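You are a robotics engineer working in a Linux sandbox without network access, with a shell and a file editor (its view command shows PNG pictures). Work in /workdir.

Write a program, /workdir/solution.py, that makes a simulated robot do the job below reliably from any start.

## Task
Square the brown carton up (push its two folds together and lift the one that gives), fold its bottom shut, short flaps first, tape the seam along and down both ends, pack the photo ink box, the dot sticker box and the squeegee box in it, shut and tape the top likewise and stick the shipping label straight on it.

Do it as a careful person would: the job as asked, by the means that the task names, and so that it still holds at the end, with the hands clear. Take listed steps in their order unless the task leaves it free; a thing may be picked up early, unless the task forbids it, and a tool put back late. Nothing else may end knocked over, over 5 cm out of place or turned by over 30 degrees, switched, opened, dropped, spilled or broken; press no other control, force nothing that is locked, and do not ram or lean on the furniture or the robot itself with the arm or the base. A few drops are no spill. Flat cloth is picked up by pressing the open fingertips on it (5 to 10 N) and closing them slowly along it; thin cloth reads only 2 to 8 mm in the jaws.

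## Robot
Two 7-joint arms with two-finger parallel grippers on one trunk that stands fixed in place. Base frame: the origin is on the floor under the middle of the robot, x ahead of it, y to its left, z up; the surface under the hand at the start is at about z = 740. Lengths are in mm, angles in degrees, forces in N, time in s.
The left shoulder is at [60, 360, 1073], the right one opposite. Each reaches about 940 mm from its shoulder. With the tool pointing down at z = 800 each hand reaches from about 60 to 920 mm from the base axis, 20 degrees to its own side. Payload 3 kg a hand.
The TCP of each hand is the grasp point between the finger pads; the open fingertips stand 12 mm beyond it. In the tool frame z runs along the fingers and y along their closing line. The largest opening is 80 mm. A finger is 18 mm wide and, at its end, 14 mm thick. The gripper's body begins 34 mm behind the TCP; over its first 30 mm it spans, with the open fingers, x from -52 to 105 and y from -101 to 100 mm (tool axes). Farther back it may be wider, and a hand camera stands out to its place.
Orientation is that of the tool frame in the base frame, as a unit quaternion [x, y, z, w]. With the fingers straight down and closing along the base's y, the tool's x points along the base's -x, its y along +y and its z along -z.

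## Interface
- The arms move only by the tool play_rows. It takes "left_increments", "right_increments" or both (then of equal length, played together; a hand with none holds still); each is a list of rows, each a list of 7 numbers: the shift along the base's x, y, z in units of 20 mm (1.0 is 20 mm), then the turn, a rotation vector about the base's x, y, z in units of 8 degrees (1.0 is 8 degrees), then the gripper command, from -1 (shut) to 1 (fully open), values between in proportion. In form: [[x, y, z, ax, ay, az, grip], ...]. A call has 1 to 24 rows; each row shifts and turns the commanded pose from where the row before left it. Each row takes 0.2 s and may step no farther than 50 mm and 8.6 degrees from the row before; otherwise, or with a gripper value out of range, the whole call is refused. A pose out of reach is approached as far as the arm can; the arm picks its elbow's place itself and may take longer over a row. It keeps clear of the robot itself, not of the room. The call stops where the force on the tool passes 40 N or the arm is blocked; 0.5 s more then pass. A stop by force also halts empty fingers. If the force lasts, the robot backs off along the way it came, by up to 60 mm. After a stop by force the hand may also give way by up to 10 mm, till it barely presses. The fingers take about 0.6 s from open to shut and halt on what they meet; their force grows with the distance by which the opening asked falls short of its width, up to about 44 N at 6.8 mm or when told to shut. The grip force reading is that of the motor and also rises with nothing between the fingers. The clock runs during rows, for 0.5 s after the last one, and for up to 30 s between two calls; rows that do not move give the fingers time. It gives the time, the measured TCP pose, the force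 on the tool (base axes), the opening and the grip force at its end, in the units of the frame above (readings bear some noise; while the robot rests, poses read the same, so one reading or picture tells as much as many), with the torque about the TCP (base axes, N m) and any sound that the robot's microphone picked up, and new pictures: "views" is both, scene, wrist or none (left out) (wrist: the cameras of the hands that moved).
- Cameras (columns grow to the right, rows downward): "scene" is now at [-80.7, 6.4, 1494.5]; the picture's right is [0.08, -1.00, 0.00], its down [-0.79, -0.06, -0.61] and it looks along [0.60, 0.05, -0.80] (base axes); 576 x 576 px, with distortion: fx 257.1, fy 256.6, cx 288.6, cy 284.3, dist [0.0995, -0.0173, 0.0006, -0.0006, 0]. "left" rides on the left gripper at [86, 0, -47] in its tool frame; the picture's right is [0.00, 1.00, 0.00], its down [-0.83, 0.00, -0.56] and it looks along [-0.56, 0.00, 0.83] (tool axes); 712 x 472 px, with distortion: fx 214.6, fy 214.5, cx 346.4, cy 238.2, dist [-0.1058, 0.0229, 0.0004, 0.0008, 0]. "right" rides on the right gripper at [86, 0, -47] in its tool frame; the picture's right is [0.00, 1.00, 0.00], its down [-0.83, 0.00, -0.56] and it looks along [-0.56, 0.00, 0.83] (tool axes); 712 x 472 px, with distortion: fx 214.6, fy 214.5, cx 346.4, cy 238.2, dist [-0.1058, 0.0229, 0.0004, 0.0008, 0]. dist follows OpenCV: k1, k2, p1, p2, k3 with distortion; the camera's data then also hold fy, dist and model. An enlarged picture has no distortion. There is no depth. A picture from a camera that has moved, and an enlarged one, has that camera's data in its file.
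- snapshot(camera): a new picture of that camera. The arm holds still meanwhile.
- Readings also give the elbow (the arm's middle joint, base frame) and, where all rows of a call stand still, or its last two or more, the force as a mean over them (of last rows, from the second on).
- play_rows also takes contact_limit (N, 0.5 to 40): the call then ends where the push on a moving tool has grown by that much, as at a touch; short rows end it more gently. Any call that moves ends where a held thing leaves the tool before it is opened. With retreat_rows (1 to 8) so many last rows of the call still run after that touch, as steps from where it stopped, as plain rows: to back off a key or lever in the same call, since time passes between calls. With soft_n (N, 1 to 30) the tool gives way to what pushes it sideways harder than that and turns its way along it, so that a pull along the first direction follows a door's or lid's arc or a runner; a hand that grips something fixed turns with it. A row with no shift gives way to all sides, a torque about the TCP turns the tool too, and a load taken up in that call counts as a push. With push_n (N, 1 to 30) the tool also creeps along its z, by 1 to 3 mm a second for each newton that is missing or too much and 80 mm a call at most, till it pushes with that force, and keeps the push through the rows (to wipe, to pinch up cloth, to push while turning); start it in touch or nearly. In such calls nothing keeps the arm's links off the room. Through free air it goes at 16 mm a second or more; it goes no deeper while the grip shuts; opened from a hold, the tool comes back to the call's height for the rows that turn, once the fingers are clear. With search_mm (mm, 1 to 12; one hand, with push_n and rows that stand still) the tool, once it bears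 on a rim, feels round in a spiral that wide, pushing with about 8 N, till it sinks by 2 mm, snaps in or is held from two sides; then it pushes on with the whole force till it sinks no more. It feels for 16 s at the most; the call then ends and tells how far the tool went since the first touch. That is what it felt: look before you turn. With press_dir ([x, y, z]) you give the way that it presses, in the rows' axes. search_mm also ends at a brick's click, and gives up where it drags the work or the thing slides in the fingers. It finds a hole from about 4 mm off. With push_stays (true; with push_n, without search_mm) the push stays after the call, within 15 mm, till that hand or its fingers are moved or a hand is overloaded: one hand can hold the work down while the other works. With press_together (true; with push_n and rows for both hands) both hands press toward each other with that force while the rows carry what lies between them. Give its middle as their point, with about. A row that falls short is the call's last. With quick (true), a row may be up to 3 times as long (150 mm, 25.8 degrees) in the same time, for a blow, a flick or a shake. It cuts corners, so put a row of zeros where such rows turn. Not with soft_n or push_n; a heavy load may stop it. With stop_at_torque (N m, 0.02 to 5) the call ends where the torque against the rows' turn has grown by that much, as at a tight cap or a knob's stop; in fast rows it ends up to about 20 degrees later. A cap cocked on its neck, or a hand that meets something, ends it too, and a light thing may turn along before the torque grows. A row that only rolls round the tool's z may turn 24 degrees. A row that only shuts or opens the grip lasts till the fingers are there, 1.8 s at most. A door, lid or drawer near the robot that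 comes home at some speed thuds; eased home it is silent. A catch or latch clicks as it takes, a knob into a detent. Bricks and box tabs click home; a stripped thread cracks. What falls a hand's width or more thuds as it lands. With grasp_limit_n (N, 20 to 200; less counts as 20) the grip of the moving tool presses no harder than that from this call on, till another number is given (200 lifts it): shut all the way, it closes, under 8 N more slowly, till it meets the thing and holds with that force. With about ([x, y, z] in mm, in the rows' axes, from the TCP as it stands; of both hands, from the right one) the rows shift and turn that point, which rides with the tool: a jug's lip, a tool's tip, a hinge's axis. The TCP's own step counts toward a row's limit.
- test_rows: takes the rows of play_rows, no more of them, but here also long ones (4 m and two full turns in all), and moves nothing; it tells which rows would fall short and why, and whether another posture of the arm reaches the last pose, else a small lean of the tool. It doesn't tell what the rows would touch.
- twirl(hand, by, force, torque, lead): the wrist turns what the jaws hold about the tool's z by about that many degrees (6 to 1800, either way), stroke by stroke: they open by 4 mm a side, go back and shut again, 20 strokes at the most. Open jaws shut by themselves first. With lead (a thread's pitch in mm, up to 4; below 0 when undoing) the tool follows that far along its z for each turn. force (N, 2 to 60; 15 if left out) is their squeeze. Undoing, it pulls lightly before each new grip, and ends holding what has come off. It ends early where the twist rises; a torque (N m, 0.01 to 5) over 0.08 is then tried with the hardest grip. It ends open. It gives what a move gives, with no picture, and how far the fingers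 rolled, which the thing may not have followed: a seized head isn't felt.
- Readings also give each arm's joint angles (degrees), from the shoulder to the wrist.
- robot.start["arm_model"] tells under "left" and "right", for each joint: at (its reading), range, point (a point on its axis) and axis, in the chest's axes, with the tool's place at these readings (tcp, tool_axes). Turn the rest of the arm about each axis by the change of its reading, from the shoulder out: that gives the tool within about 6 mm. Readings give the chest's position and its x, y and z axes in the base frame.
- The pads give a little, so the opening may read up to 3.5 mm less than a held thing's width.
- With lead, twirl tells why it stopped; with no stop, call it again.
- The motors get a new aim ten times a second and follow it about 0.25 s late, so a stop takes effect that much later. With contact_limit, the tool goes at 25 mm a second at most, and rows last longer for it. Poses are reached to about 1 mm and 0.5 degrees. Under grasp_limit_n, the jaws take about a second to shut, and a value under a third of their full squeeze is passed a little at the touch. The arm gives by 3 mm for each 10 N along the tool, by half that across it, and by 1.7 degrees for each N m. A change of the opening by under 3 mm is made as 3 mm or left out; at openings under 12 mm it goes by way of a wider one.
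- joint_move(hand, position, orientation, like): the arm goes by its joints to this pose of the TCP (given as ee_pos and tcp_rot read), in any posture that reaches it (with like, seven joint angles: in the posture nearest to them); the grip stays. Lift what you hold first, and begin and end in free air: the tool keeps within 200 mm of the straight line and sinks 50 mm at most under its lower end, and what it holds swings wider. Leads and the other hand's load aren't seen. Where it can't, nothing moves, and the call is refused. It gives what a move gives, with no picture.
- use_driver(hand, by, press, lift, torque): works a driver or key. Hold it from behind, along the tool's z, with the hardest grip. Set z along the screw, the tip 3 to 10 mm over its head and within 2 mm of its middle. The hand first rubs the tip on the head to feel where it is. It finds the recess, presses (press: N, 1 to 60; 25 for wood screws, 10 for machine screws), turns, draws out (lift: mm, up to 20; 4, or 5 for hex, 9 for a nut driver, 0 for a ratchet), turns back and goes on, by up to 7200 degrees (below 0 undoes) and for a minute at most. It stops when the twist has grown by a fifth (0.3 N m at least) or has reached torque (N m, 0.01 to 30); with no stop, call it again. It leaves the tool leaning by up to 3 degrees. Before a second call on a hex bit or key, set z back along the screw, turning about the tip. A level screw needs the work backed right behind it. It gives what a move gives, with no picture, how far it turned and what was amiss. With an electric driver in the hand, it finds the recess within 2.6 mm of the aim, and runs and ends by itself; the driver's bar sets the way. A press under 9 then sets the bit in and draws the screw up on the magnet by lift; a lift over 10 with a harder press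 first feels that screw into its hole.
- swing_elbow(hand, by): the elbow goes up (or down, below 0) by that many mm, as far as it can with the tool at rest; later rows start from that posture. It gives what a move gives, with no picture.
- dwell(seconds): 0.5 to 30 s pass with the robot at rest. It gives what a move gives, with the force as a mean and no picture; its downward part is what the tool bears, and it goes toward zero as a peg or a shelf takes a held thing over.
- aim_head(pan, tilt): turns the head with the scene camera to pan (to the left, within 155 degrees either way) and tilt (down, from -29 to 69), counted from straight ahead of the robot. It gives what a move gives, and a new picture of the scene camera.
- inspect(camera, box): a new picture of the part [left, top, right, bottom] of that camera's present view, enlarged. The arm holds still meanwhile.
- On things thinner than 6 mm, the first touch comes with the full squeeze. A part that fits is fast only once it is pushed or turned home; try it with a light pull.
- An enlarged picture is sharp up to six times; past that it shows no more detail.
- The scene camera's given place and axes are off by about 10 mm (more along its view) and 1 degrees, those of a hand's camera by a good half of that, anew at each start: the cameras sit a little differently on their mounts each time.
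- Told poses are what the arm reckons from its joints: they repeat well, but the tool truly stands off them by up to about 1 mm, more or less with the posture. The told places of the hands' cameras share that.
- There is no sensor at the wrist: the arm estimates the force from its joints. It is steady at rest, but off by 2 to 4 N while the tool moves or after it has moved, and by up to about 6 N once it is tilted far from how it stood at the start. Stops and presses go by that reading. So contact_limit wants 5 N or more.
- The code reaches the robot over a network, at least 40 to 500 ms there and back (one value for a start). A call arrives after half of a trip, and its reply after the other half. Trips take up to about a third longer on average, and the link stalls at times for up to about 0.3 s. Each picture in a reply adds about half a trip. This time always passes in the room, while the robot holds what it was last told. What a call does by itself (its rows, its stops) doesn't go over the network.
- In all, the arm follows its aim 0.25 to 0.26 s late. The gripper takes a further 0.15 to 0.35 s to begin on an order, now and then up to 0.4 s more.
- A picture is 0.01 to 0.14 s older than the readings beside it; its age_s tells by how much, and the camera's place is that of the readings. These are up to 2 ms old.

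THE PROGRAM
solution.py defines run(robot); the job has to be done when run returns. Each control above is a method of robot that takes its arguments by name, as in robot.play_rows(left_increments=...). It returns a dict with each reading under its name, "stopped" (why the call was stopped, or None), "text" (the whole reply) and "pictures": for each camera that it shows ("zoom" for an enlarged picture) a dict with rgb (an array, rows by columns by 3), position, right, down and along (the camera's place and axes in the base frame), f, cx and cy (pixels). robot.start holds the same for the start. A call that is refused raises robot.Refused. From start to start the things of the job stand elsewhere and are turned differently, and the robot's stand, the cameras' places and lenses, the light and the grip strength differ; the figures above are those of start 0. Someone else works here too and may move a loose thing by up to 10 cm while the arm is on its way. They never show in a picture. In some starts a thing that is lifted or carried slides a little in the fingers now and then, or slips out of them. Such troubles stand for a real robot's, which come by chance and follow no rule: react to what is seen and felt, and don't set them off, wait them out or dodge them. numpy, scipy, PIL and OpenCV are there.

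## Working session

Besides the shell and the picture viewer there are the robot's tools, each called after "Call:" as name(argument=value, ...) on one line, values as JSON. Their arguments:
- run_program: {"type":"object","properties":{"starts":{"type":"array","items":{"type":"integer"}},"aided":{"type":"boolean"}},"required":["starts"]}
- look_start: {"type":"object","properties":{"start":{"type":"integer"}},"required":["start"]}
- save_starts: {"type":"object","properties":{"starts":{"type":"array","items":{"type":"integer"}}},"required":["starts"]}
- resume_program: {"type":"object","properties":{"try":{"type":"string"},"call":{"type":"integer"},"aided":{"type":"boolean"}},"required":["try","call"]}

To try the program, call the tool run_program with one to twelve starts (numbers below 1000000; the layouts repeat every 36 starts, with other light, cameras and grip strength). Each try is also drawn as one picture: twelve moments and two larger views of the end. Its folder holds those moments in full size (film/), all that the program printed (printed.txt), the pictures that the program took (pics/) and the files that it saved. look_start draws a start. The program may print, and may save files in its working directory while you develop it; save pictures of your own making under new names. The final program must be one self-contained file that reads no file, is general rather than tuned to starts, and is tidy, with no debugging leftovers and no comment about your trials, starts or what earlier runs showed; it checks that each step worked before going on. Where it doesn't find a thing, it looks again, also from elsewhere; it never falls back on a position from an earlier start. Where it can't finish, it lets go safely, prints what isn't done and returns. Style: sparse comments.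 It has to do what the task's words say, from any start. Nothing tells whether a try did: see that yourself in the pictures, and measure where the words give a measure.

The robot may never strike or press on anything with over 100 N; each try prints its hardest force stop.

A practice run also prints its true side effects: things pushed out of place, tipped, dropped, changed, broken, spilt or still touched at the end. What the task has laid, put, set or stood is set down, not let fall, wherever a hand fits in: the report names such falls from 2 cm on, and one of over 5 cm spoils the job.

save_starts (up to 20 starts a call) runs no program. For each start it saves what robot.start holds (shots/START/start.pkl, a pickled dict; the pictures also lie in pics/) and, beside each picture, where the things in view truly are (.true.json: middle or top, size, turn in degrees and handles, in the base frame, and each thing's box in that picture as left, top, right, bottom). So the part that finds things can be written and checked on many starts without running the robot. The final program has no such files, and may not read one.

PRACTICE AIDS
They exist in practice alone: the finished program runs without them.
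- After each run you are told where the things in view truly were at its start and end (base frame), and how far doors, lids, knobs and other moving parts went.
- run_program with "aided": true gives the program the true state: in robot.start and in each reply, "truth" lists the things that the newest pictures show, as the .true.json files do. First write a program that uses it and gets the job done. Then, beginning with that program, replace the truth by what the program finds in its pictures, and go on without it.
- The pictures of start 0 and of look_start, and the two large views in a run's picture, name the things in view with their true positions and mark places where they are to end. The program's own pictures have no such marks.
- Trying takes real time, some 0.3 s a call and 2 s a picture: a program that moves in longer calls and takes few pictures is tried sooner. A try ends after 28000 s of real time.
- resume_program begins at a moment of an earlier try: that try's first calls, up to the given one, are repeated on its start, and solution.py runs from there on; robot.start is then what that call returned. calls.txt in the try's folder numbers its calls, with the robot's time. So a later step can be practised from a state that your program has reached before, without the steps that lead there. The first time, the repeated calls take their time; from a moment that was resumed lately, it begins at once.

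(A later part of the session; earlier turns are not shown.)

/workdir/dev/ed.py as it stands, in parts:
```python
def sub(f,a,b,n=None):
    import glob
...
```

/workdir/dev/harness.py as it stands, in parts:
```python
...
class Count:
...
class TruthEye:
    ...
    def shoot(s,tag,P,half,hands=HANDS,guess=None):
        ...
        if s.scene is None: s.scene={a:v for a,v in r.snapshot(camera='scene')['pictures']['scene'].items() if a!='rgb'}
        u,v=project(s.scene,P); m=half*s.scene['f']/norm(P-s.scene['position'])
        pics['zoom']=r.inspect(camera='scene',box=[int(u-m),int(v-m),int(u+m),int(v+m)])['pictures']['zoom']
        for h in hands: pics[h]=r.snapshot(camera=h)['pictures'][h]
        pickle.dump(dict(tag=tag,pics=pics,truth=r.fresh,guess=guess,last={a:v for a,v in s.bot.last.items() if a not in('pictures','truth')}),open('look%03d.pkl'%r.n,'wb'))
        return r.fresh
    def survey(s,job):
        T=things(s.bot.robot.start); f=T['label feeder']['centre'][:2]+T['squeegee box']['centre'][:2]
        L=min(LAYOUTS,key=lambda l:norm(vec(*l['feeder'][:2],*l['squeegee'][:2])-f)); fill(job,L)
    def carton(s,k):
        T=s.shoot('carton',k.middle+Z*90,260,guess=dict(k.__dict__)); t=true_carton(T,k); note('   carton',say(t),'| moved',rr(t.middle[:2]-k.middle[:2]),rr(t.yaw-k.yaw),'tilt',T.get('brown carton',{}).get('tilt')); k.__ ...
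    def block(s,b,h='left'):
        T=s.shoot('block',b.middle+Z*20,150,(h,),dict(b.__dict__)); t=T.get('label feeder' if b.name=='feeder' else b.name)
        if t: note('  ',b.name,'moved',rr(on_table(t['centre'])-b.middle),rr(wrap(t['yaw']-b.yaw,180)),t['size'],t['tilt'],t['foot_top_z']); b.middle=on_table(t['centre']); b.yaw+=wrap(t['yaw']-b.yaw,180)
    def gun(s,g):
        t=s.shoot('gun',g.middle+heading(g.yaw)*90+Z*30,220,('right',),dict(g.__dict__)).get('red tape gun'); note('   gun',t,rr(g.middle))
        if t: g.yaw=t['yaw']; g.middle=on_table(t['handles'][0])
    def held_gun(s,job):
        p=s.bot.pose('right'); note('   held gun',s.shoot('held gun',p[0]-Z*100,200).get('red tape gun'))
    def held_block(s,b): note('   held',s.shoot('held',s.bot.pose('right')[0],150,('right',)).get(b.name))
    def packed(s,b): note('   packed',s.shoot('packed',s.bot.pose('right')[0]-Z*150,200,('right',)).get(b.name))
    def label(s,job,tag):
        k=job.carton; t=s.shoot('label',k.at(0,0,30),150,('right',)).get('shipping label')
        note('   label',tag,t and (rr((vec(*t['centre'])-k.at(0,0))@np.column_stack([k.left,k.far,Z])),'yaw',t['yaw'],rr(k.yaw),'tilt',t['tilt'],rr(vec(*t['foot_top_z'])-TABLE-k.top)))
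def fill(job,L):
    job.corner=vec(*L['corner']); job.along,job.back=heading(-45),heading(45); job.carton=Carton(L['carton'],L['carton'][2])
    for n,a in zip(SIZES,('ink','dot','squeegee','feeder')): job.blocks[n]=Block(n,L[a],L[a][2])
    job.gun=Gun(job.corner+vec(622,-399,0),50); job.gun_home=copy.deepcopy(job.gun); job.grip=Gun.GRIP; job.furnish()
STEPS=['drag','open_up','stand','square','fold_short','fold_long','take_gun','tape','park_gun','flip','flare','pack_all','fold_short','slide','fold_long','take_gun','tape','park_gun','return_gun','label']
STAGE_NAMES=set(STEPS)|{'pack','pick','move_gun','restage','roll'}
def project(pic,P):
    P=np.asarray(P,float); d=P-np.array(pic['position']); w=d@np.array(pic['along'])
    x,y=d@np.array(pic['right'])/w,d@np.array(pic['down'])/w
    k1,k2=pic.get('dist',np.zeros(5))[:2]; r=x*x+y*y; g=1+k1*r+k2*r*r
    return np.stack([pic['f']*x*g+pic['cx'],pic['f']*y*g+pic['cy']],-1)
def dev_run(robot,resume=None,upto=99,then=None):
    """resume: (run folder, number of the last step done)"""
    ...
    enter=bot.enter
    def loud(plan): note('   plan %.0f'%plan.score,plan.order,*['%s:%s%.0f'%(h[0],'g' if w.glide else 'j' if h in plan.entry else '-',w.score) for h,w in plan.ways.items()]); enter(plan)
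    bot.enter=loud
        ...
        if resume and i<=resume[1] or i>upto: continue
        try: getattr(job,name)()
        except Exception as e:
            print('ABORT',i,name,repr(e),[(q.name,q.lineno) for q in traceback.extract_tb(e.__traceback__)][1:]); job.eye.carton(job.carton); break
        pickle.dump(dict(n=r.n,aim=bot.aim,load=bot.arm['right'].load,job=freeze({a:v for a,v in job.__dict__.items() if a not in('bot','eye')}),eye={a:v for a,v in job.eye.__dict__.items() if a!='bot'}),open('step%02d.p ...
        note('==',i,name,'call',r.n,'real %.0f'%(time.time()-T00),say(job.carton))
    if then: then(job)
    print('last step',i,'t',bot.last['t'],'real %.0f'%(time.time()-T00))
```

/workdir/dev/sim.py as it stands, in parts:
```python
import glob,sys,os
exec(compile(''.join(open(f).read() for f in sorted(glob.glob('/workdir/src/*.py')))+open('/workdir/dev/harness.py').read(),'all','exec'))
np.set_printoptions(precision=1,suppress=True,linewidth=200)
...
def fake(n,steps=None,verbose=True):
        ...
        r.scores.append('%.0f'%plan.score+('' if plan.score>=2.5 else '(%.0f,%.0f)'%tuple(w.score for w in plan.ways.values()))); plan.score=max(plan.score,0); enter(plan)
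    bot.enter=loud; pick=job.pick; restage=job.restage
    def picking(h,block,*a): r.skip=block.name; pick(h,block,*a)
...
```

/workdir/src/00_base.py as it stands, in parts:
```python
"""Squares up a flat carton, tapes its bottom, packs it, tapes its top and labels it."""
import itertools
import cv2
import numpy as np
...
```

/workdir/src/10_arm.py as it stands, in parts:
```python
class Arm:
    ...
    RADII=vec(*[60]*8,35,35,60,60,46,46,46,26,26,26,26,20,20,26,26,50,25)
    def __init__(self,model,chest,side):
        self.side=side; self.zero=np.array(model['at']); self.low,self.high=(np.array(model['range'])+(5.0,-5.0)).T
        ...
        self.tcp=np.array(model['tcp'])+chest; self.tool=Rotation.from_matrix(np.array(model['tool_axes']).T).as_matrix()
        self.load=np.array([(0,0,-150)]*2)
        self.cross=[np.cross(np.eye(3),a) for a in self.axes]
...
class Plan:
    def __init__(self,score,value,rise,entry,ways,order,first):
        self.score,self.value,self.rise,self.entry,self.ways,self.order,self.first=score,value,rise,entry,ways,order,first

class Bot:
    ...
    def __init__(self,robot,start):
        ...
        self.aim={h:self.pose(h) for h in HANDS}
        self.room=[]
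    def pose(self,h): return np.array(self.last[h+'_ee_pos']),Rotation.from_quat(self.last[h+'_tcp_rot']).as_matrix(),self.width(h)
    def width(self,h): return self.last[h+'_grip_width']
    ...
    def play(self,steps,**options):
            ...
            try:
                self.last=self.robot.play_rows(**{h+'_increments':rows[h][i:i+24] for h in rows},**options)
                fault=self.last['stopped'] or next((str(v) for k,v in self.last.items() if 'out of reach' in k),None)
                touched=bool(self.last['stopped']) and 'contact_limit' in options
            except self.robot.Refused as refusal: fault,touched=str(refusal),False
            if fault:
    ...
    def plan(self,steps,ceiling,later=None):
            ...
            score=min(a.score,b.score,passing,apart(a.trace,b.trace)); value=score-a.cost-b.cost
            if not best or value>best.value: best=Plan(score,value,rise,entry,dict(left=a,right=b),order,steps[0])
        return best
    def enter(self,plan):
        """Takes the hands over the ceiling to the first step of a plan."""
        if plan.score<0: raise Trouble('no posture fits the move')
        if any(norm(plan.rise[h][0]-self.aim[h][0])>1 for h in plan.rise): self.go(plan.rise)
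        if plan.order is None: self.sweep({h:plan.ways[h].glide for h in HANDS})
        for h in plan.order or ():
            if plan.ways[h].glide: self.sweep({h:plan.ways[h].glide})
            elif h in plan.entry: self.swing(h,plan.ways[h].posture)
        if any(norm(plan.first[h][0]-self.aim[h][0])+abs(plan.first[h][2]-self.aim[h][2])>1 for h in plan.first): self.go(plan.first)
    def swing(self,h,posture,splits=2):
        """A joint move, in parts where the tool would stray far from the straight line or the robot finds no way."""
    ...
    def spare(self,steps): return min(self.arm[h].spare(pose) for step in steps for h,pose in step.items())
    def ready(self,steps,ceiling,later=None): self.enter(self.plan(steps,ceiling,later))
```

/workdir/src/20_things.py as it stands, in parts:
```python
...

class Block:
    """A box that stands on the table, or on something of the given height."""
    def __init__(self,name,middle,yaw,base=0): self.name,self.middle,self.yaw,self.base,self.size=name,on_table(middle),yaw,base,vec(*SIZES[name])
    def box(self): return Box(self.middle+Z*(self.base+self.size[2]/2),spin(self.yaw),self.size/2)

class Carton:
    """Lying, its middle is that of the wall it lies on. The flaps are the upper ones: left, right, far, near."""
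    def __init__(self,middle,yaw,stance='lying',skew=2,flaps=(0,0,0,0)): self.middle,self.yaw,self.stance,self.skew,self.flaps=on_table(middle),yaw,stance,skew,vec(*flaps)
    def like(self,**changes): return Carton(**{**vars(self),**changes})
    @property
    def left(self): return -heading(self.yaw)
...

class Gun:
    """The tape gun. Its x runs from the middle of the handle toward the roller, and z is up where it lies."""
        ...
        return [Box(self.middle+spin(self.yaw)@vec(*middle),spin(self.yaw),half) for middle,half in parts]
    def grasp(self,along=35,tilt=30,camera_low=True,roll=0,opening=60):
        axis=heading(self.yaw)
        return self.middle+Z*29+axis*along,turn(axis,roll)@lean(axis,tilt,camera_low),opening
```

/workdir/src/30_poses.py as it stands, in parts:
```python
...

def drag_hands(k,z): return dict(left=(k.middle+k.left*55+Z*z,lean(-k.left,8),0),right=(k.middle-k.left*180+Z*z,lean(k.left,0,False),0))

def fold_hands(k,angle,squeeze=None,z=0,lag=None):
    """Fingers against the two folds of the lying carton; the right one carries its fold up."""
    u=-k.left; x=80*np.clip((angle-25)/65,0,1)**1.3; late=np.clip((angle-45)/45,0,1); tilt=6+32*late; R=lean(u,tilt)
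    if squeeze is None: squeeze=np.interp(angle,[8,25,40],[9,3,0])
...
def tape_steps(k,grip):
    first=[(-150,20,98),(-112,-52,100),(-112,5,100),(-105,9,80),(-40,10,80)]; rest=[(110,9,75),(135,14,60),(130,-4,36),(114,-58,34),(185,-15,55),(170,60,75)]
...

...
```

```bash
cd /workdir; cp -r src old/src_060; python3 - <<'E'
import sys; sys.path.insert(0,'/workdir/dev')
from ed import *
between('10','    def enter(','    def swing(','''    def enter(self,plan):
        """Takes the hands over the ceiling to above the first step of a plan."""
        if plan is None or plan.score<0: raise Trouble('no posture fits the move')
        if any(norm(plan.rise[h][0]-self.aim[h][0])>1 for h in plan.rise): self.go(plan.rise)
        if plan.order is None: self.sweep({h:plan.ways[h].glide for h in HANDS})
        for h in plan.order or ():
            if plan.ways[h].glide: self.sweep({h:plan.ways[h].glide})
            elif h in plan.entry: self.swing(h,plan.ways[h].posture)
''')
sub('10',"    def ready(self,steps,ceiling,later=None): self.enter(self.plan(steps,ceiling,later))","    def ready(self,steps,ceiling): self.enter(self.plan(steps,ceiling)); self.go(steps[0])")
sub('10',"def __init__(self,score,value,rise,entry,ways,order,first):\n        self.score,self.value,self.rise,self.entry,self.ways,self.order,self.first=score,value,rise,entry,ways,order,first","def __init__(self,score,value,rise,entry,ways,order):\n        self.score,self.value,self.rise,self.entry,self.ways,self.order=score,value,rise,entry,ways,order")
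sub('10',"order,steps[0])","order)")
sub('10',"            try:\n                self.last=self.robot.play_rows(**{h+'_increments':rows[h][i:i+24] for h in rows},**options)\n","            try:\n                self.last=self.robot.play_rows(**{h+'_increments':rows[h][i:i+24] for h in rows},**options)\n                self.heard+=str(self.last.get('heard',''))\n")
sub('10',"        self.room=[]\n","        self.room=[]; self.heard=''\n")
sub('10',"touched=bool(self.last['stopped']) and 'contact_limit' in options","touched='contact_limit' in options and bool(self.last['stopped']) and 'left the tool' not in fault")
sub('00',"import itertools\n","import copy\nimport itertools\n")
sub('20','''class Block:
    """A box that stands on the table, or on something of the given height."""
    def __init__(self,name,middle,yaw,base=0): self.name,self.middle,self.yaw,self.base,self.size=name,on_table(middle),yaw,base,vec(*SIZES[name])
    def box(self): return Box(self.middle+Z*(self.base+self.size[2]/2),spin(self.yaw),self.size/2)

class Carton:''','''class Thing:
    def like(self,**changes):
        other=copy.deepcopy(self); vars(other).update(changes)
        return other
    def near(self,other,mm=12,degrees=6): return norm(self.middle-other.middle)<mm and abs(wrap(self.yaw-other.yaw))<degrees

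class Block(Thing):
    """A box that stands on the table, or on something of the given height."""
    def __init__(self,name,middle,yaw,base=0): self.name,self.middle,self.yaw,self.base,self.size=name,on_table(middle),yaw,base,vec(*SIZES[name])
    def box(self): return Box(self.middle+Z*(self.base+self.size[2]/2),spin(self.yaw),self.size/2)
    def outline(self): return self.middle+(shell(-self.size/2,self.size/2,20)+Z*self.size[2]/2)@spin(self.yaw).T

class Carton(Thing):''')
sub('20',"    def like(self,**changes): return Carton(**{**vars(self),**changes})\n","")
sub('20',"class Gun:","class Gun(Thing):")
sub('20',"    def grasp(self,along=35,tilt=30,camera_low=True,roll=0,opening=60):\n        axis=heading(self.yaw)\n        return self.middle+Z*29+axis*along,turn(axis,roll)@lean(axis,tilt,camera_low),opening",
"    def grasp(self,along=35,tilt=30,camera_low=True,roll=0,height=29):\n        axis=heading(self.yaw)\n        return self.middle+Z*height+axis*along,turn(axis,roll)@lean(axis,tilt,camera_low),60")
sub('30',"def drag_hands(",'''def camera_hand(target,toward,tilt,distance):
    """The hand's camera looks at the target from that far, tipped from the vertical toward a level direction."""
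    R=lean(toward,tilt-34)
    return target-distance*(toward*sin(tilt)-Z*cos(tilt))-R@vec(86,0,-47),R,80

ASIDE=dict(left=(vec(330,330,1080),lean(heading(-35),10),80),right=(vec(480,-520,1060),lean(heading(25),10),80))

def drag_hands(''')
sub('30',"tilt=6+32*late","tilt=6+30*late")
sub('30',"(185,-15,55),(170,60,75)]","(195,-10,55),(170,70,75),(0,90,85)]")
E
cat > src/40_job.py <<'E'

def expect(condition,otherwise):
    if not condition: raise Trouble(otherwise)

class Job:
    def __init__(self,bot,eye):
        self.bot,self.eye=bot,eye
        self.corner=self.along=self.back=self.carton=self.gun=self.gun_home=self.grip=None
        self.blocks={}; self.packed={}
    def place(self,along,back): return self.corner+self.along*along+self.back*back
    def outward(self,spot): return bearing(spot-self.bot.arm['left'].points[1])
    def furnish(self):
        """The wall, with the leaflets that stand before it."""
        slope=self.back*sin(20)+Z*cos(20); face=np.cross(self.along,slope)
        self.bot.room=[Box(self.place(0,900)+Z*600,np.column_stack([self.along,self.back,Z]),(2000,200,900)),
                       Box(self.place(850,485)+slope*140-face*100,np.column_stack([self.along,slope,face]),(700,140,100))]
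    @property
    def ceiling(self): return max(self.carton.ceiling,TABLE+LABEL_HEIGHT+50)
    def others(self,but=None): return [b.box() for b in self.blocks.values() if b is not but]+self.gun.boxes()
    def choose(self,wish,carton_at,steps_of,overhang=15,turns=(0,)):
        """The carton nearest to a wished place that the hands can work on, clear of everything else."""
        best=None; things=self.others()
        shifts=sorted(itertools.product(range(-120,46,15),range(-60,46,15),turns),key=lambda s:norm(vec(*s)*(1,1,3)))
        for shift in shifts:
            value=-norm(vec(*shift)*(1,1,3))/15
            if best and value<=best[0]: break
            k=carton_at(self.place(*np.add(wish,shift[:2]))); k.yaw+=shift[2]; steps=steps_of(k); foot=k.outline()
            value+=min(0,self.bot.spare(steps)-25)+min(0,((foot-self.corner)@self.back).min()+overhang)
            if best and value<=best[0]: continue
            low=[pose for step in steps for pose in step.values() if pose[0][2]<TABLE+200]
            gap=min([box.distance(foot).min() for box in things]+[clearance(low,things) if low else 99])
            value+=min(0,gap-12)*0.7
            if not best or value>best[0]: best=value,k
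        return best[1]
    def taping_place(self,stance,flaps=(0,0,0,0)):
        def steps(k):
            work=long_steps(k)+tape_steps(k,Gun.GRIP)
            if stance=='upright': return work+[clamp_hands(k.middle+Z*70,k.yaw,180,-46,-30)]
            return work+[pinch_hands(k.like(skew=a)) for a in (90,133)]+[short_hands(k,-25,58),clamp_hands(k.middle+Z*100,k.yaw,0,46,-20)]
        return self.choose((340,165),lambda spot:Carton(spot,self.outward(spot)+PAR['dy'],stance,90,flaps),steps)
    def packing_place(self):
        def steps(k): return [flare_hands(k,long,a) for long in (0,1) for a in (-12,90,118)]+[short_hands(k,-98,20),clamp_hands(k.middle+Z*85,k.yaw,180,-36,-20)]
        return self.choose((410,120),lambda spot:Carton(spot,self.outward(spot)+PAR['py'],'upright',90),steps,turns=(0,-8))

    def look(self,thing): self.eye.find(self,thing)
    def hover(self,thing,steps_of,later_of=lambda:None):
        """Brings the hands above their work on a thing and looks, again if it has moved meanwhile; then on to the first step."""
        for _ in range(3):
            was=thing.like(); self.bot.enter(self.bot.plan(steps_of(),self.ceiling,later_of())); self.look(thing)
            if thing.near(was): return self.bot.go(steps_of()[0])
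        raise Trouble('the thing does not stay in its place')

    def drag(self):
        """Draws the flat carton to a clear place."""
        k=self.carton; bot=self.bot
        def steps(c): return [fold_hands(c,2,-12)]+[fold_hands(c,a) for a in (40,55,70,80,92)]+[fold_hands(c,30,0,30,True)]
        goal=self.choose((360,130),lambda spot:Carton(spot,bearing(self.along)),steps,50,(0,-6,-12))
        if k.near(goal): return
        self.hover(k,lambda:[drag_hands(k,50),drag_hands(k,20),drag_hands(goal,20)])
        bot.go(drag_hands(k,20),step=8); bot.go(drag_hands(goal,20),step=15,swing=3); bot.go(drag_hands(goal,90))
        k.middle,k.yaw=goal.middle,goal.yaw; self.look(k)
        expect(k.near(goal,25,8),'the flat carton did not come along')

    def open_up(self):
        """Pushes the two folds together and lifts the right one, at first by little so that it gives before the whole carton tilts."""
        k=self.carton; bot=self.bot
        self.hover(k,lambda:[fold_hands(k,2,-12,25)]+[fold_hands(k,a) for a in (2,40,70,92)]+[fold_hands(k,30,0,30,True)])
        bot.go(fold_hands(k,2,-12,0.5),step=10); bot.go(fold_hands(k,2,0),step=6); bot.go(fold_hands(k,2,5),step=3)
        start=[fold_hands(k,a,s) for a,s in zip((3,4,5,6,6,6,6,6,6,6),(5,5,6,6,7,8,9,10,10,10))]
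        bot.play(start+[fold_hands(k,a) for a in (7,8,9,10.5,12,14,16,18,20,22.5,25)])
        bot.play([fold_hands(k,a) for a in 25+67*ease(16)])
        bot.play(right_only(fold_hands(k,a,0,lag=True)['right'] for a in 92-62*ease(10)))
        bot.go(dict(left=(bot.aim['left'][0]+k.left*40+Z*120,lean(-k.left,10),50),right=shifted(bot.aim['right'],Z*30-k.left*3)))
        k.middle,k.skew=k.middle-k.left*80,41; self.look(k)
        expect(k.skew>25,'the carton stayed flat')

    def stand(self):
        """Takes the carton by its upper bottom flap and stands it bottom up."""
        k=self.carton; bot=self.bot
        goal=self.choose((375,150),lambda spot:k.like(middle=spot,stance='inverted',skew=k.skew+6),lambda c:[pinch_hands(c),pinch_hands(c,34,55,55)],0)
        def path():
            rise=150*sin(k.skew)+7; grasp=k.middle-k.left*75*cos(k.skew)-k.far*102+Z*rise,frame(k.far,k.left),60
            hang=goal.middle+goal.far*(rise/2+6)+Z*228,spin(goal.yaw-k.yaw)@turn(k.left,90)@grasp[1],0
            return right_only([shifted(grasp,Z*10-k.far*70),grasp,shifted(grasp,Z*120,0),shifted(hang,Z*44),hang])
        self.hover(k,lambda:[dict(path()[0],left=ASIDE['left'])]+path()[1:]); steps=path()
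        bot.go(steps[1],step=20); bot.grip('right',0)
        expect(0.8<bot.width('right')<8,'the flap is not in the fingers')
        bot.go(steps[2],step=30); bot.go(steps[3]); bot.go(steps[4],step=12,contact_limit=12)
        bot.grip('right',50); bot.go(dict(right=shifted(bot.aim['right'],Z*90)))
        self.carton=goal; self.look(goal)

    def square(self):
        """Pinches both long flaps, carries the carton to the taping place and shears it past square, so that it springs back square."""
        k=self.carton; bot=self.bot; goal=self.taping_place('inverted')
        def sheared(skew,*args): return pinch_hands(goal.like(skew=skew),*args)
        def partway(x): return k.like(middle=k.middle+(goal.middle-k.middle)*x,yaw=k.yaw+(goal.yaw-k.yaw)*x,skew=k.skew+(92-k.skew)*x)
        self.hover(k,lambda:[pinch_hands(k,34,55,55),pinch_hands(k),sheared(92),sheared(135),sheared(92,40,60,100)])
        bot.go(pinch_hands(k,34,0,55),step=25); bot.go(pinch_hands(k,12,0,55)); bot.go(pinch_hands(k,12),step=10); bot.go(pinch_hands(k),hold=1)
        expect(all(0.8<bot.width(h)<8 for h in HANDS),'a flap is not in the fingers')
        bot.play([pinch_hands(partway(x),0,4*min(1,4*x,4-4*x)) for x in ease(14)])
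        bot.play([sheared(a) for a in 92+43*ease(9)]); bot.play([sheared(a) for a in 135-43*ease(9)])
        bot.go(sheared(92,40)); bot.go(sheared(92,40,60,100))
        self.carton=goal; self.look(goal)
        expect(abs(goal.skew-90)<7,'the carton is not square')

    def fold_short(self):
        """Folds both short flaps at once and past flat, so that they stay low."""
        k=self.carton; bot=self.bot
        arc=[(-25,58),(-16,58),(-4,56),(8,52),(20,45),(30,35),(36,22),(38,8),(36,-4),(32,-13),(28,-19),(25,-22)]
        if k.flaps[:2].min()<-8: arc=[(-98,20),(-86,20),(-76,30),(-61,44),(-43,53)]+arc
        back=[(25,-15),(25,0),(25,20),(20,50),(10,90),(0,110)]
        self.hover(k,lambda:[short_hands(k,*p) for p in arc[::3]+back[-1:]])
        bot.play([short_hands(k,*p) for p in arc[1:]]); bot.play([short_hands(k,*p) for p in back])
        k.flaps[:2]=65; self.look(k)
        expect(k.flaps[:2].min()>40,'a short flap still stands')

    def fold_long(self):
        """The right hand holds the short flaps flush for the far flap, then folds the near one. The left ends holding both."""
        k=self.carton; bot=self.bot; far,near=long_arc(k.flaps[2]),long_arc(k.flaps[3])
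        self.hover(k,lambda:long_steps(k),lambda:tape_steps(k,Gun.GRIP))
        if k.flaps[2:].max()<20: bot.go(dict(right=hold_hand(k,-21)),step=25)
        bot.play([dict(left=far_hand(k,*p)) for p in far[1:]])
        bot.go(dict(left=far_hand(k,38,-6),right=hold_hand(k,100)))
        bot.go(dict(right=near_hand(k,near[0][0]+5,95))); k.flaps[:3]=90; self.look(k)
        bot.go(dict(right=near_hand(k,*near[0])))
        bot.play(right_only(near_hand(k,*p) for p in near[1:]+[(38,-3)]))
        k.flaps[3]=90; self.look(k)
        bot.go(dict(left=shifted(far_hand(k,38,33),0,70))); bot.go(dict(left=straddle_hand(k,33))); bot.go(dict(left=straddle_hand(k,-6)),step=15)
        bot.go(dict(right=shifted(near_hand(k,60,150),-k.left*80))); self.look(k)
        expect(k.flaps[2:].min()>75,'a long flap is not down')
E
cat > src/50_tape.py <<'E'

    def gun_holds(self,*guns):
        """Paths for sliding the gun by the end of its handle through these places, the roomiest first."""
        found=[]
        for along,tilt,roll in itertools.product((-30,-42),(25,35,45),(0,-8,-15,-22)):
            how=along,tilt,False,roll,29-roll/3; holds=[gun.grasp(*how) for gun in guns]; spare=self.bot.spare(right_only(holds))
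            if spare>6 and hand_points(holds[0])[:,2].min()>TABLE+5: found.append((min(spare,25)+roll/2+along/4,how))
        return [how for _,how in sorted(found,reverse=True)]
    def move_gun(self,goal):
        gun=self.gun; bot=self.bot; holds=self.gun_holds(gun,goal); expect(holds,'the tape gun is out of reach')
        def path():
            a,b=gun.grasp(*holds[0]),goal.grasp(*holds[0])
            return right_only([shifted(a,-60*a[1][:,2]),a,shifted(b,0,0),shifted(b,-60*b[1][:,2])])
        self.hover(gun,path); steps=path()
        bot.go(steps[1],step=15); bot.grip('right',0); expect(bot.width('right')>15,'the handle is not in the fingers')
        bot.go(steps[2],step=12); bot.grip('right',60); bot.go(steps[3])
        gun.middle,gun.yaw=goal.middle,goal.yaw; self.look(gun)
    def take_gun(self):
        bot=self.bot; gun=self.gun; self.look(gun)
        if bot.arm['right'].spare(gun.grasp())<12:
            nearer=(gun.like(middle=gun.middle-(self.along*0.5+self.back*0.87)*pull) for pull in range(10,400,10))
            self.move_gun(next(g for g in nearer if bot.arm['right'].spare(g.grasp())>25))
        def path():
            grasp=gun.grasp(); back=heading(gun.yaw)
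            return right_only([shifted(grasp,Z*60-back*15),shifted(grasp,Z*30),grasp,shifted(grasp,Z*30,0),shifted(grasp,Z*280-back*120,0)])
        self.hover(gun,path); steps=path()
        bot.go(steps[1]); bot.go(steps[2],step=15); bot.grip('right',0)
        expect(19<bot.width('right')<26,'the handle is not in the fingers')
        self.hold_gun(Gun.GRIP); bot.go(steps[3],step=4); bot.go(steps[4],step=30)
    def hold_gun(self,grip):
        self.grip=grip
        self.bot.arm['right'].load=(np.array([Gun.ROLL,Gun.ROLLER])-grip[0])@grip[1] if grip else Arm.EMPTY
    def roll(self,*keys):
        """Rolls through keys of (run, pitch, press[, drag])."""
        poses=[]
        for a,b in zip(keys,keys[1:]):
            n=int(max(abs(b[0]-a[0])/(3.5 if 108<abs(a[0]+b[0])/2<129 else 9),abs(b[1]-a[1])/5))+1
            poses+=[roller_hand(self.carton,self.grip,*(vec(*a)+(vec(*b)-a)*i/n)) for i in range(1,n+1)]
        self.bot.play(right_only(poses))
    def tape(self):
        """One strip: up the right end, along the seam and down the left end, where it is torn off."""
        bot=self.bot; k=self.carton
        def gun(*where): return dict(right=gun_hand(k,self.grip,*where))
        bot.ready(tape_steps(k,self.grip),self.ceiling)
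        self.hold_gun(self.eye.gun_grip(self))
        bot.go(gun(-150,20,98)); bot.go(gun(-135,-55,100),hold=2); hanging=bot.force('right')[2]; bot.heard=''
        self.roll((-181,100,-6,0),(-180,100,0,0),(-179.5,100,3,0),(-179,100,6,0))
        self.roll((-179,100,6),(-128.5,100,6))
        self.roll((-128.5,100,6),(-118,90,6),(-108.5,80,12),(-100,80,15))
        for _ in range(4):
            lack=15-(bot.force('right')[2]-hanging)
            if abs(lack)<3: break
            self.grip=self.grip[0]+vec(0.25*lack,0,0),self.grip[1]; bot.go(dict(right=roller_hand(k,self.grip,-100,80,15)),hold=2)
        self.roll((-100,80,15),(-40,80,15))
        bot.go(dict(left=straddle_hand(k,25))); bot.go(dict(left=beside_hand(k,20))); bot.go(dict(left=beside_hand(k,-8)),step=8)
        self.roll((-40,80,15),(60,79,15),(100,77,14),(108.5,76,11))
        corner=[(119,9,75),(124,9,73),(130,11,68),(135,13,60),(136,10,52),(135,6,44),(134,2,38),(132,-2,34),(128,-3,34),(124,-3,34),(120,-3,34),(117,-3,34),(114.5,-3,34)]
        bot.play([gun(*p) for p in corner])
        self.roll((138,34,7),(180,34,7))
        for where in ((140,-45,40),(195,-10,55),(170,70,75),(0,90,85)): bot.go(gun(*where),swing=6)
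        bot.go(dict(left=beside_hand(k,25))); bot.go(dict(left=shifted(beside_hand(k,100),k.left*130)))
    def park_gun(self):
        bot=self.bot; axes=spin(self.gun.yaw)
        rest=self.gun.middle+Z*29+axes@self.grip[0],axes@self.grip[1],0; over=shifted(rest,Z*110-axes[:,0]*40)
        bot.ready(right_only([shifted(rest,Z*250-axes[:,0]*120),over,rest]),self.ceiling)
        bot.go(dict(right=over)); bot.go(dict(right=shifted(rest,Z*40)),step=25); bot.go(dict(right=rest),step=8,contact_limit=8)
        bot.grip('right',60); self.hold_gun(None); bot.go(dict(right=shifted(over,0,60)))
    def check_tape(self):
        k=self.carton
        self.bot.ready([both(lambda h:camera_hand(k.at(108*SIDE[h],0,-30),-k.left*SIDE[h],50,230))],self.ceiling)
        self.look(k); self.eye.taped(self)
    def return_gun(self):
        gun,home=self.gun,self.gun_home; self.look(gun)
        if gun.near(home,15,8): return
        goals=(home.like(middle=home.middle+(gun.middle-home.middle)*x) for x in np.linspace(0,1,11))
        self.move_gun(next((goal for goal in goals if self.gun_holds(gun,goal)),home))
        expect(gun.near(home,45,25),'the tape gun is not back in its place')
E
cat > src/60_pack.py <<'E'

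    def flip(self):
        """Clamps the carton by its ends and turns it over onto the packing place."""
        k=self.carton; bot=self.bot; goal=self.packing_place()
        def yaw(): return k.yaw+(k.skew-90)/2
        def before(squeeze): return clamp_hands(k.middle+Z*100,yaw(),0,46,squeeze)
        def after(squeeze,z=0): return clamp_hands(goal.middle+Z*(85+z),goal.yaw,180,-36,squeeze)
        def carry(mid,mid_yaw,way):
            steps=[clamp_hands(k.middle+(mid-k.middle)*x*x+Z*(100+110*x),yaw()+(mid_yaw-yaw())*x,0,46-10*x,6) for x in ease(10)]
            steps+=[clamp_hands(mid+Z*210,mid_yaw,way*180*x,36-66*x,6) for x in ease(27)]
            return steps+[clamp_hands(goal.middle+(mid-goal.middle)*x*x+Z*(94+116*x),goal.yaw+(mid_yaw-goal.yaw)*x,180,6*x-36,6) for x in 1-ease(11)]
        def path(how): return [before(-20),before(0)]+carry(*how)[::3]+[after(0),after(-40,120)]
        mids=[(k.middle+goal.middle)/2+vec(x,0,0) for x in (0,-50)]
        ways=[(mid,self.outward(mid)+a,way) for a,way in ((-37,1),(-25,1),(-50,1),(-37,-1),(-25,-1),(-12,1),(-12,-1)) for mid in mids]
        how=bot.best(((path(how),how) for how in ways),self.ceiling)[1]
        self.hover(k,lambda:path(how))
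        bot.go(before(0),step=10); bot.go(before(6),step=3); bot.play(carry(*how))
        bot.go(after(4),step=3); bot.go(after(-5),step=5); bot.go(after(-30,30)); bot.go(after(-40,120))
        self.carton=goal; self.look(goal)

    def flare(self):
        """Bends all four top flaps outward, opposite ones together, so that a hand gets down to the floor."""
        k=self.carton; bot=self.bot
        for long in (0,1):
            def hands(*args): return flare_hands(k,long,*args)
            pair=slice(2*long,2*long+2)
            if k.flaps[pair].max()<-45: continue
            self.hover(k,lambda:[hands(-12,40),hands(-12),hands(60),hands(118),hands(43,100)])
            bot.go(hands(-12),step=25)
            bot.play([hands(a) for a in 130*ease(14)-12]); bot.play([hands(a) for a in 118-75*ease(7)]); bot.go(hands(43,100))
            k.flaps[pair]=-62
        bot.go(dict(left=shifted(bot.aim['left'],k.left*150+Z*30))); bot.ready([dict(left=ASIDE['left'])],self.ceiling); self.look(k)
        expect(k.flaps.max()<-45,'a top flap still stands')

    def slide(self):
        """Clamps the upright carton and slides it to the taping place."""
        k=self.carton; bot=self.bot; goal=self.taping_place('upright',k.flaps)
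        def hands(x,squeeze,z=0): return clamp_hands(k.middle+(goal.middle-k.middle)*x+Z*(70+z),k.yaw+(goal.yaw-k.yaw)*x,180,-46,squeeze)
        if k.near(goal,20,5): return
        self.hover(k,lambda:[hands(0,-20),hands(0,0),hands(1,0),hands(1,-30,130)])
        bot.go(hands(0,0),step=10); bot.go(hands(0,4),step=3); bot.go(hands(1,4),step=20); bot.go(hands(1,-5),step=5); bot.go(hands(1,-30,130))
        k.middle,k.yaw=goal.middle,goal.yaw; self.look(k)

    def way_out(self,grasp,things,away):
        """The direction out of a grasp that has the most room, and that room."""
        ways=[]; floor=hand_points(grasp)[-len(PALM):,2].min()-TABLE
        for slant in (0*Z,unit(away)*0.5,-grasp[1][:,2]*(1,1,0)):
            gap=clearance([shifted(grasp,(Z+slant)*z) for z in (0,30,60,90,120)],things)
            ways.append((min(gap,floor,12),Z+slant))
            if gap>=12 or gap<0 and clearance([grasp],things)<0: break
        return max(ways,key=lambda way:way[0])
    def grasps(self,h,block,hows,k,things,room=4,spare=10):
        """(room, how, way out) for those ways of taking a box that fit, given as (turn, tilt, offset, roll, camera low)."""
        found=[]; things=things+k.plates()+self.bot.room
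        for how in hows:
            grasp=block_hand(block,*how); reach=self.bot.arm[h].spare(grasp)
            if reach>spare:
                gap,out=self.way_out(grasp,things,block.middle-k.middle)
                if gap>room: found.append((gap+min(reach,25)/2-how[1]/20-abs(how[2])/10-abs(how[3])/3,how,out))
        return sorted(found,key=lambda x:-x[0])
    def packing_grasps(self,block,k,things,*margins):
        turns=range(0,360,90 if block.size[0]<65 else 180)
        return self.grasps('right',block,[(a,tilt,offset,0,False) for a in turns for tilt,offset in ((14,5),(22,12))],k,things,*margins)
    def moving_grasps(self,block,things):
        hows=list(itertools.product((0,180),(0,15,30,42),(0,-20,20) if block.size[0]>65 else (0,),(0,-10,10),(False,True)))
        return sorted(((*found,h) for h in HANDS for found in self.grasps(h,block,hows,self.carton,things)),key=lambda x:-x[0])
    def pick(self,h,block,how,out,onward):
        def path():
            grasp=block_hand(block,*how)
            return [{h:pose} for pose in (shifted(grasp,out*70),shifted(grasp,out*35),grasp,shifted(grasp,out*110,0))]
        bot=self.bot; was=block.like(); bot.enter(bot.plan(path()+onward,self.ceiling)); self.look(block)
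        expect(block.near(was),f'the {block.name} has moved'); steps=path()
        bot.go(steps[0]); bot.go(steps[1]); bot.go(steps[2],step=15); bot.grip(h,0)
        expect(abs(bot.width(h)-block.size[1 if how[0]%180==0 else 0])<6,f'the {block.name} is not in the fingers')
        bot.go(steps[3],step=30)
    def set_down(self,h,pose):
        bot=self.bot; bot.go({h:shifted(pose,Z*35)},step=30); bot.go({h:shifted(pose,-Z*2)},step=10,contact_limit=7)
        expect(bot.pose(h)[0][2]-pose[0][2]<18,'something is in the way of the box')
        bot.grip(h,min(80,bot.width(h)+14)); bot.go({h:shifted(bot.aim[h],Z*60)},step=20)

    def rake(self,block):
        """Pushes a box that the hands can't get round to where they can."""
        bot=self.bot; things=self.others(block); fixed=things+self.carton.plates()+bot.room; choices=[]
        for angle,tilt,pull in itertools.product(block.yaw+np.arange(0,360,45),(10,25,38),(50,90)):
            toward=heading(angle); behind=((block.outline()-block.middle)@toward).max()+block.size[2]*np.tan(np.radians(tilt))+14
            poses=[tip(block.middle+toward*x+Z*z,lean(toward,tilt),30) for x,z in ((behind-10,70),(behind,35),(behind,7),(behind-pull-12,7),(behind-pull-6,70))]
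            there=block.like(middle=block.middle-toward*pull); reach,h=max((bot.spare([{h:p} for p in poses]),h) for h in HANDS)
            gap=min([clearance(poses,fixed)]+[box.distance(there.outline()).min() for box in fixed])
            if reach>6 and gap>4: choices.append((min(gap,12)+min(reach,20)/2+pull/20+5*abs(cos(2*(angle-block.yaw))),h,poses,there))
        for _,h,poses,there in sorted(choices,key=lambda c:-c[0]):
            if not self.moving_grasps(there,things): continue
            plan=bot.plan([{**ASIDE,h:poses[0]}]+[{h:p} for p in poses[1:]],self.ceiling); was=block.like()
            if plan.score<3: continue
            bot.enter(plan); self.look(block); expect(block.near(was,6,6),f'the {block.name} has moved')
            for pose,step in zip(poses,(40,30,10,10,20)): bot.go({h:shifted(pose,block.middle-was.middle)},step=step)
            block.middle=there.middle
            return self.look(block)
        raise Trouble(f'the {block.name} is out of reach')
    def spots(self,block,k):
        """Places near a box from which it can be packed into this carton, clear of the work on the carton."""
        things=self.others(block); feet=np.vstack([c.outline() for c in (k,self.carton,self.taping_place('upright'))])
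        places=[self.place(along,back) for along in range(50,531,20) for back in range(60,421,20)]
        for middle,angle in itertools.product(sorted(places,key=lambda p:norm(p-block.middle)),(90,65,115)):
            there=block.like(middle=middle,yaw=k.yaw+angle)
            if there.box().distance(feet).min()<42 or min(box.distance(there.outline()).min() for box in things)<30: continue
            if self.packing_grasps(there,k,things,10,28): yield there
    def restage(self,block,k):
        """Brings a box to a place from which it can be packed, with either hand."""
        bot=self.bot; things=self.others(block); grasps=self.moving_grasps(block,things)
        if not grasps: return self.rake(block)
        spots=list(itertools.islice(self.spots(block,k),0,24,4)); things+=self.carton.plates()+bot.room
        def choices():
            for (_,how,out,h),there,half_turn in itertools.product(grasps[:10],spots,(0,180)):
                put=shifted(block_hand(there,how[0]+half_turn,how[1],how[2],0,how[4]),0,0); grasp=block_hand(block,*how)
                onward=[{h:p} for p in (bot.raised(h,grasp,self.ceiling),bot.raised(h,put,self.ceiling),put)]
                if bot.arm[h].spare(put)>10 and clearance([shifted(put,Z*z,80) for z in (0,50,100)],things)>5:
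                    yield [{**ASIDE,h:shifted(grasp,out*70)},{h:grasp}]+onward,(h,how,out,onward,there)
        plan,choice=bot.best(itertools.islice(choices(),24),self.ceiling)
        if not plan or plan.score<3: return self.rake(block)
        h,how,out,onward,there=choice; bot.ready([{OTHER[h]:ASIDE[OTHER[h]]}],self.ceiling); self.pick(h,block,how,out,onward)
        bot.go({h:shifted(onward[0][h],0,0)}); bot.go(onward[1],step=35); self.set_down(h,onward[2][h]); bot.go({h:shifted(onward[1][h],0,80)})
        block.middle,block.yaw=there.middle,there.yaw; self.look(block)
    def tidy(self):
        """While the carton is still flat, moves those boxes that could not be packed from where they lie."""
        for _ in range(7):
            k=self.packing_place().like(flaps=vec(*[-62]*4))
            awkward=[b for b in map(self.blocks.get,ITEMS) if not self.packing_grasps(b,k,self.others(b),6,16)]
            if not awkward: return
            self.restage(awkward[-1],k)

    def pack(self,name):
        """The ink box goes to the left end, tipped so that the hand stays in the middle; the others are stacked beside it."""
        k=self.carton; bot=self.bot; block=self.blocks[name]; below=self.packed.get('dot sticker box')
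        along,roll,base=(60,24,2*CARD) if name=='photo ink box' else (0,0,CARD+(below.size[2] if below else 0))
        def put(how):
            width,height=block.size[1:]; tipped=turn(k.far,roll); R=tipped@lean(k.far,how[1],False)
            middle=k.middle+k.left*along+Z*(base+width/2*sin(roll)+height/2*cos(roll))
            return middle+tipped@(Z*(height/2-14)+k.far*how[2])-12*R[:,2],R,0
        def choices():
            grasps=self.packing_grasps(block,k,self.others(block))
            for through,(_,how,out) in itertools.product((True,False),grasps):
                grasp=block_hand(block,*how); onward=right_only([shifted(grasp,out*110+Z*60,0),shifted(put(how),Z*170),put(how)]*through)
                yield right_only([shifted(grasp,out*70),grasp])+onward,(how,out,onward)
        for _ in range(3):
            bot.ready([dict(left=ASIDE['left'])],self.ceiling); self.look(block)
            plan,choice=bot.best(choices(),self.ceiling)
            if plan and plan.score>3: break
            self.restage(block,k)
        else: raise Trouble(f'the {name} is out of reach')
        how=choice[0]; self.pick('right',block,*choice)
        bot.enter(bot.plan(right_only([shifted(put(how),Z*170),put(how)]),self.ceiling+10)); self.look(k)
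        bot.go(dict(right=shifted(put(how),Z*150))); self.set_down('right',put(how)); bot.go(dict(right=shifted(put(how),Z*170,80)))
        block.middle,block.yaw,block.base=k.middle+k.left*(along+9*bool(roll)),k.yaw+90+how[0]%180,base
        self.packed[name]=self.blocks.pop(name); self.eye.packed(self,block)
E
cat > src/70_label.py <<'E'

    def label(self):
        """Peels the label off the feeder by its free end, lays it along the near top flap, far end first, and presses it down."""
        k=self.carton; bot=self.bot; feeder=self.blocks['feeder']; self.look(feeder)
        def pinch(point,toward,pitch,side,opening):
            z=toward*cos(pitch)-Z*sin(pitch)
            return dict(left=(point-12*z,frame(z,side*np.cross(Z,toward)),opening))
        def fetch(side,x,z,opening=0):
            toward=heading(feeder.yaw+90)
            return pinch(feeder.middle+toward*(x-82)+Z*(LABEL_HEIGHT+z),toward,40,side,opening)
        def lay(side,along,z,pitch=45,opening=0): return pinch(k.at(along,-36,z),-k.left,pitch,side,opening)
        def press(along,z): return dict(right=tip(k.at(along,-36,z),lean(k.left,25),30))
        def path(side):
            carry=[fetch(side,16,0),fetch(side,-40,170),lay(side,60,130),lay(side,39,12),press(-45,0),lay(side,160,120),press(48,0)]
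            return [{**fetch(side,-20,0,40),**press(-120,120)}]+carry
        side=bot.best([(path(side),side) for side in (1,-1)],self.ceiling)[1]
        self.hover(feeder,lambda:path(side))
        bot.go(fetch(side,16,0,40),step=10); bot.go(fetch(side,16,5),hold=3)
        for x,z in ((12,12),(4,24),(-6,42),(-25,72)): bot.go(fetch(side,x,z),step=8)
        bot.go(fetch(side,-40,170),step=20); bot.go(lay(side,60,130),step=30,swing=6)
        self.look(k); self.eye.label(self,'held')
        for where in ((20,100,40),(8,78,40),(14,66,40),(26,45,40),(36,25,42),(39,14,45)): bot.go(lay(side,*where),step=8)
        def dab(along):
            bot.go(press(along,12)); bot.go(press(along,-2.5),step=6)
        dab(-45); bot.go(press(-45,12)); dab(-18)
        bot.go(lay(side,39,22,45,16),hold=2); bot.go(lay(side,80,24,45,16),step=6); bot.go(lay(side,160,120,45,16))
        for last,along in ((-18,4),(4,26),(26,48)): bot.go(press(last,12)); dab(along)
        bot.go(press(48,20)); bot.go(press(-60,110)); self.look(k); self.eye.label(self,'done')
E
cat > src/90_run.py <<'E'

PAR=dict(dy=-15,py=-5)
E
python3 - <<'E'
import sys; sys.path.insert(0,'/workdir/dev')
from ed import *
sub('10',"    def __init__(self,model,chest,side):","    EMPTY=np.array([(0,0,-150)]*2)\n    def __init__(self,model,chest,side):")
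sub('10',"self.load=np.array([(0,0,-150)]*2)","self.load=Arm.EMPTY")
sub('30','''def block_hand(block,yaw,tilt,offset=0,roll=0,camera_low=False):
    """A grasp from above, with the fingers tipped toward yaw and that far along it from the block's middle."""
    toward=heading(yaw);''','''def block_hand(block,angle,tilt,offset=0,roll=0,camera_low=False):
    """A grasp from above, with the fingers tipped toward that angle from the block's length and that far from its middle."""
    toward=heading(block.yaw+angle);''')
between('dev/harness.py','    def survey(s,job)','def fill(','''    def survey(s,job):
        T=things(s.bot.robot.start); f=T['label feeder']['centre'][:2]+T['squeegee box']['centre'][:2]; bot=s.bot; r=bot.robot
        L=min(LAYOUTS,key=lambda l:norm(vec(*l['feeder'][:2],*l['squeegee'][:2])-f)); fill(job,L)
        bot.ready([ASIDE],1000); s.shoot('aside',job.place(300,220),400); s.shoot('aside gun',job.gun.middle+vec(50,80,20),260,())
        for h,angles in (('left',(-80,5)),('right',(95,10))):
            for a in angles:
                bot.ready([{h:camera_hand(job.place(280 if h=='left' else 330,170),heading(a),20,330)}],950); s.shoot('survey',None,0,(h,))
            bot.ready([{h:ASIDE[h]}],950)
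    def find(s,job,x):
        guess=dict(copy.deepcopy(x.__dict__)); who=traceback.extract_stack()[-3:-1][0]; who=[q.name for q in traceback.extract_stack() if q.name in STAGE_NAMES][-1:]
        if isinstance(x,Carton):
            T=s.shoot('carton %s'%who,x.middle+Z*90,280,guess=guess); t=true_carton(T,x); note('   carton',say(t),'| moved',rr(t.middle[:2]-x.middle[:2]),rr(t.yaw-x.yaw),'tilt',T.get('brown carton',{}).get('tilt')); x.__dict__.update(t.__dict__)
        elif isinstance(x,Gun):
            t=s.shoot('gun %s'%who,x.middle+heading(x.yaw)*90+Z*30,240,('right',),guess).get('red tape gun')
            if t: note('   gun moved',rr(on_table(t['handles'][0])-x.middle),rr(t['yaw']-x.yaw),t['tilt']); x.yaw=t['yaw']; x.middle=on_table(t['handles'][0])
        else:
            t=s.shoot('block %s'%who,x.middle+Z*20,200,guess=guess).get('label feeder' if x.name=='feeder' else x.name)
            if t: note('  ',x.name,'moved',rr(on_table(t['centre'])-x.middle),rr(wrap(t['yaw']-x.yaw,180)),t['size'],t['tilt'],t['foot_top_z']); x.middle=on_table(t['centre']); x.yaw+=wrap(t['yaw']-x.yaw,180)
    def gun_grip(s,job):
        p,R,_=s.bot.pose('right'); t=s.shoot('held gun',p-Z*110,200,()).get('red tape gun')
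        if not t: note('   held gun unseen'); return job.grip
        A=R@Gun.GRIP[1].T; h=(vec(*t['handles'][0])-p)@A; c=(vec(*t['centre'])-p)@A; a=np.degrees(np.arctan2(c[2]-h[2],c[0]-h[0]))
        note('   held gun handle',rr(h,1),'centre',rr(c,1),'angle %.1f'%a); Q=turn(vec(0,1,0),-a*(abs(a)>2))
        return Q.T@(-h*(1,0,1)),Q.T@Gun.GRIP[1]
    def packed(s,job,b): note('   packed',s.shoot('packed',s.bot.pose('right')[0]-Z*150,200,('right',),dict(b.__dict__)).get(b.name))
    def taped(s,job): note('   heard',s.bot.heard)
    def label(s,job,tag):
        k=job.carton; t=s.shoot('label',k.at(0,0,30),150).get('shipping label')
        note('   label',tag,t and (rr((vec(*t['centre'])-k.at(0,0))@np.column_stack([k.left,k.far,Z])),'yaw',t['yaw'],rr(k.yaw),'tilt',t['tilt'],rr(vec(*t['foot_top_z'])-TABLE-k.top)))
''')
sub('dev/harness.py','''        u,v=project(s.scene,P); m=half*s.scene['f']/norm(P-s.scene['position'])
        pics['zoom']=r.inspect(camera='scene',box=[int(u-m),int(v-m),int(u+m),int(v+m)])['pictures']['zoom']
''','''        if half:
            u,v=project(s.scene,P); m=half*s.scene['f']/norm(P-s.scene['position'])
            pics['zoom']=r.inspect(camera='scene',box=[int(u-m),int(v-m),int(u+m),int(v+m)])['pictures']['zoom']
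''')
sub('dev/harness.py',"job.grip=Gun.GRIP; job.furnish()","job.furnish()")
between('dev/harness.py',"STEPS=[","def project(","""STEPS=['drag','tidy','open_up','stand','square','fold_short','fold_long','take_gun','tape','park_gun','check_tape','flip','flare','pack_all','fold_short','slide','fold_long','take_gun','tape','park_gun','check_tape','return_gun','label']
STAGE_NAMES=set(STEPS)|{'pack','pick','move_gun','restage','roll','rake','set_down'}
def pack_all(job):
    for name in ITEMS:
        if name in job.packed: continue
        for i in range(3):
            try: job.pack(name); break
            except Trouble as t:
                note('   TROUBLE',t); print('trouble',name,t)
                if i==2: raise
                job.bot.grip('right',80); job.bot.ready([ASIDE],job.ceiling); job.look(job.carton)
Job.pack_all=pack_all
""")
sub('dev/harness.py',"job.eye.carton(job.carton); break","job.look(job.carton); break")
sub('dev/harness.py',"def loud(plan): note(","def loud(plan): plan and note(")
sub('dev/harness.py',"        try: getattr(job,name)()\n","""        try:
            try: getattr(job,name)()
            except Trouble as t:
                if name not in('tidy','drag','take_gun') or job.grip: raise
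                note('   TROUBLE',t); print('trouble',name,t); bot.go(both(lambda h:shifted(bot.aim[h],0,80 if h=='right' or name!='take_gun' else None))); getattr(job,name)()
""")
between('dev/sim.py',"    bot.enter=loud; pick","        bad=","""    bot.enter=loud; pick=job.pick; restage=job.restage; rake=job.rake
    def picking(h,block,*a): r.skip=block.name; pick(h,block,*a)
    def restaging(block,k): r.scores.append('(re:'+block.name[:3]); restage(block,k)
    def raking(block): r.scores.append('(rake'); r.skip=block.name; rake(block)
    job.pick=picking; job.restage=restaging; job.rake=raking; job.eye.gun_grip=lambda job:job.grip
    globals()['expect']=lambda c,why:c or 'fingers' in why or r.scores.append('(FAIL '+why)
    for name in steps or STEPS:
        r.reset(); r.skip='gun' if 'gun' in name or name=='tape' else None; t0=time.time()
        try: getattr(job,name)()
        except Exception as e: out.append('%s ABORT %r'%(name,e)); verbose and traceback.print_exc(); break
""")
E
export OMP_NUM_THREADS=1 OPENBLAS_NUM_THREADS=1; time python3 dev/sim.py 5
```

```text
drag[20 m43 g79 e0 ldot23 j0] t11 cpu0.6 [40, 45, 13, 92, -15, 37, 9] [-1, 29, -2, 117, 1, 34, 48]Traceback (most recent call last):
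  File "/workdir/dev/sim.py", line 47, in fake
    try: getattr(job,name)()
         ~~~~~~~~~~~~~~~~~^^
  File "all", line 785, in tidy
  File "/workdir/dev/sim.py", line 41, in restaging
    def restaging(block,k): r.scores.append('(re:'+block.name[:3]); restage(block,k)
                                                                    ~~~~~~~^^^^^^^^^
  File "all", line 766, in restage
  File "/workdir/dev/sim.py", line 42, in raking
    def raking(block): r.scores.append('(rake'); r.skip=block.name; rake(block)
                                                                    ~~~~^^^^^^^
  File "all", line 754, in rake
Trouble: the squeegee box is out of reach

real	0m5.120s
user	0m4.722s
sys	0m0.172s
```

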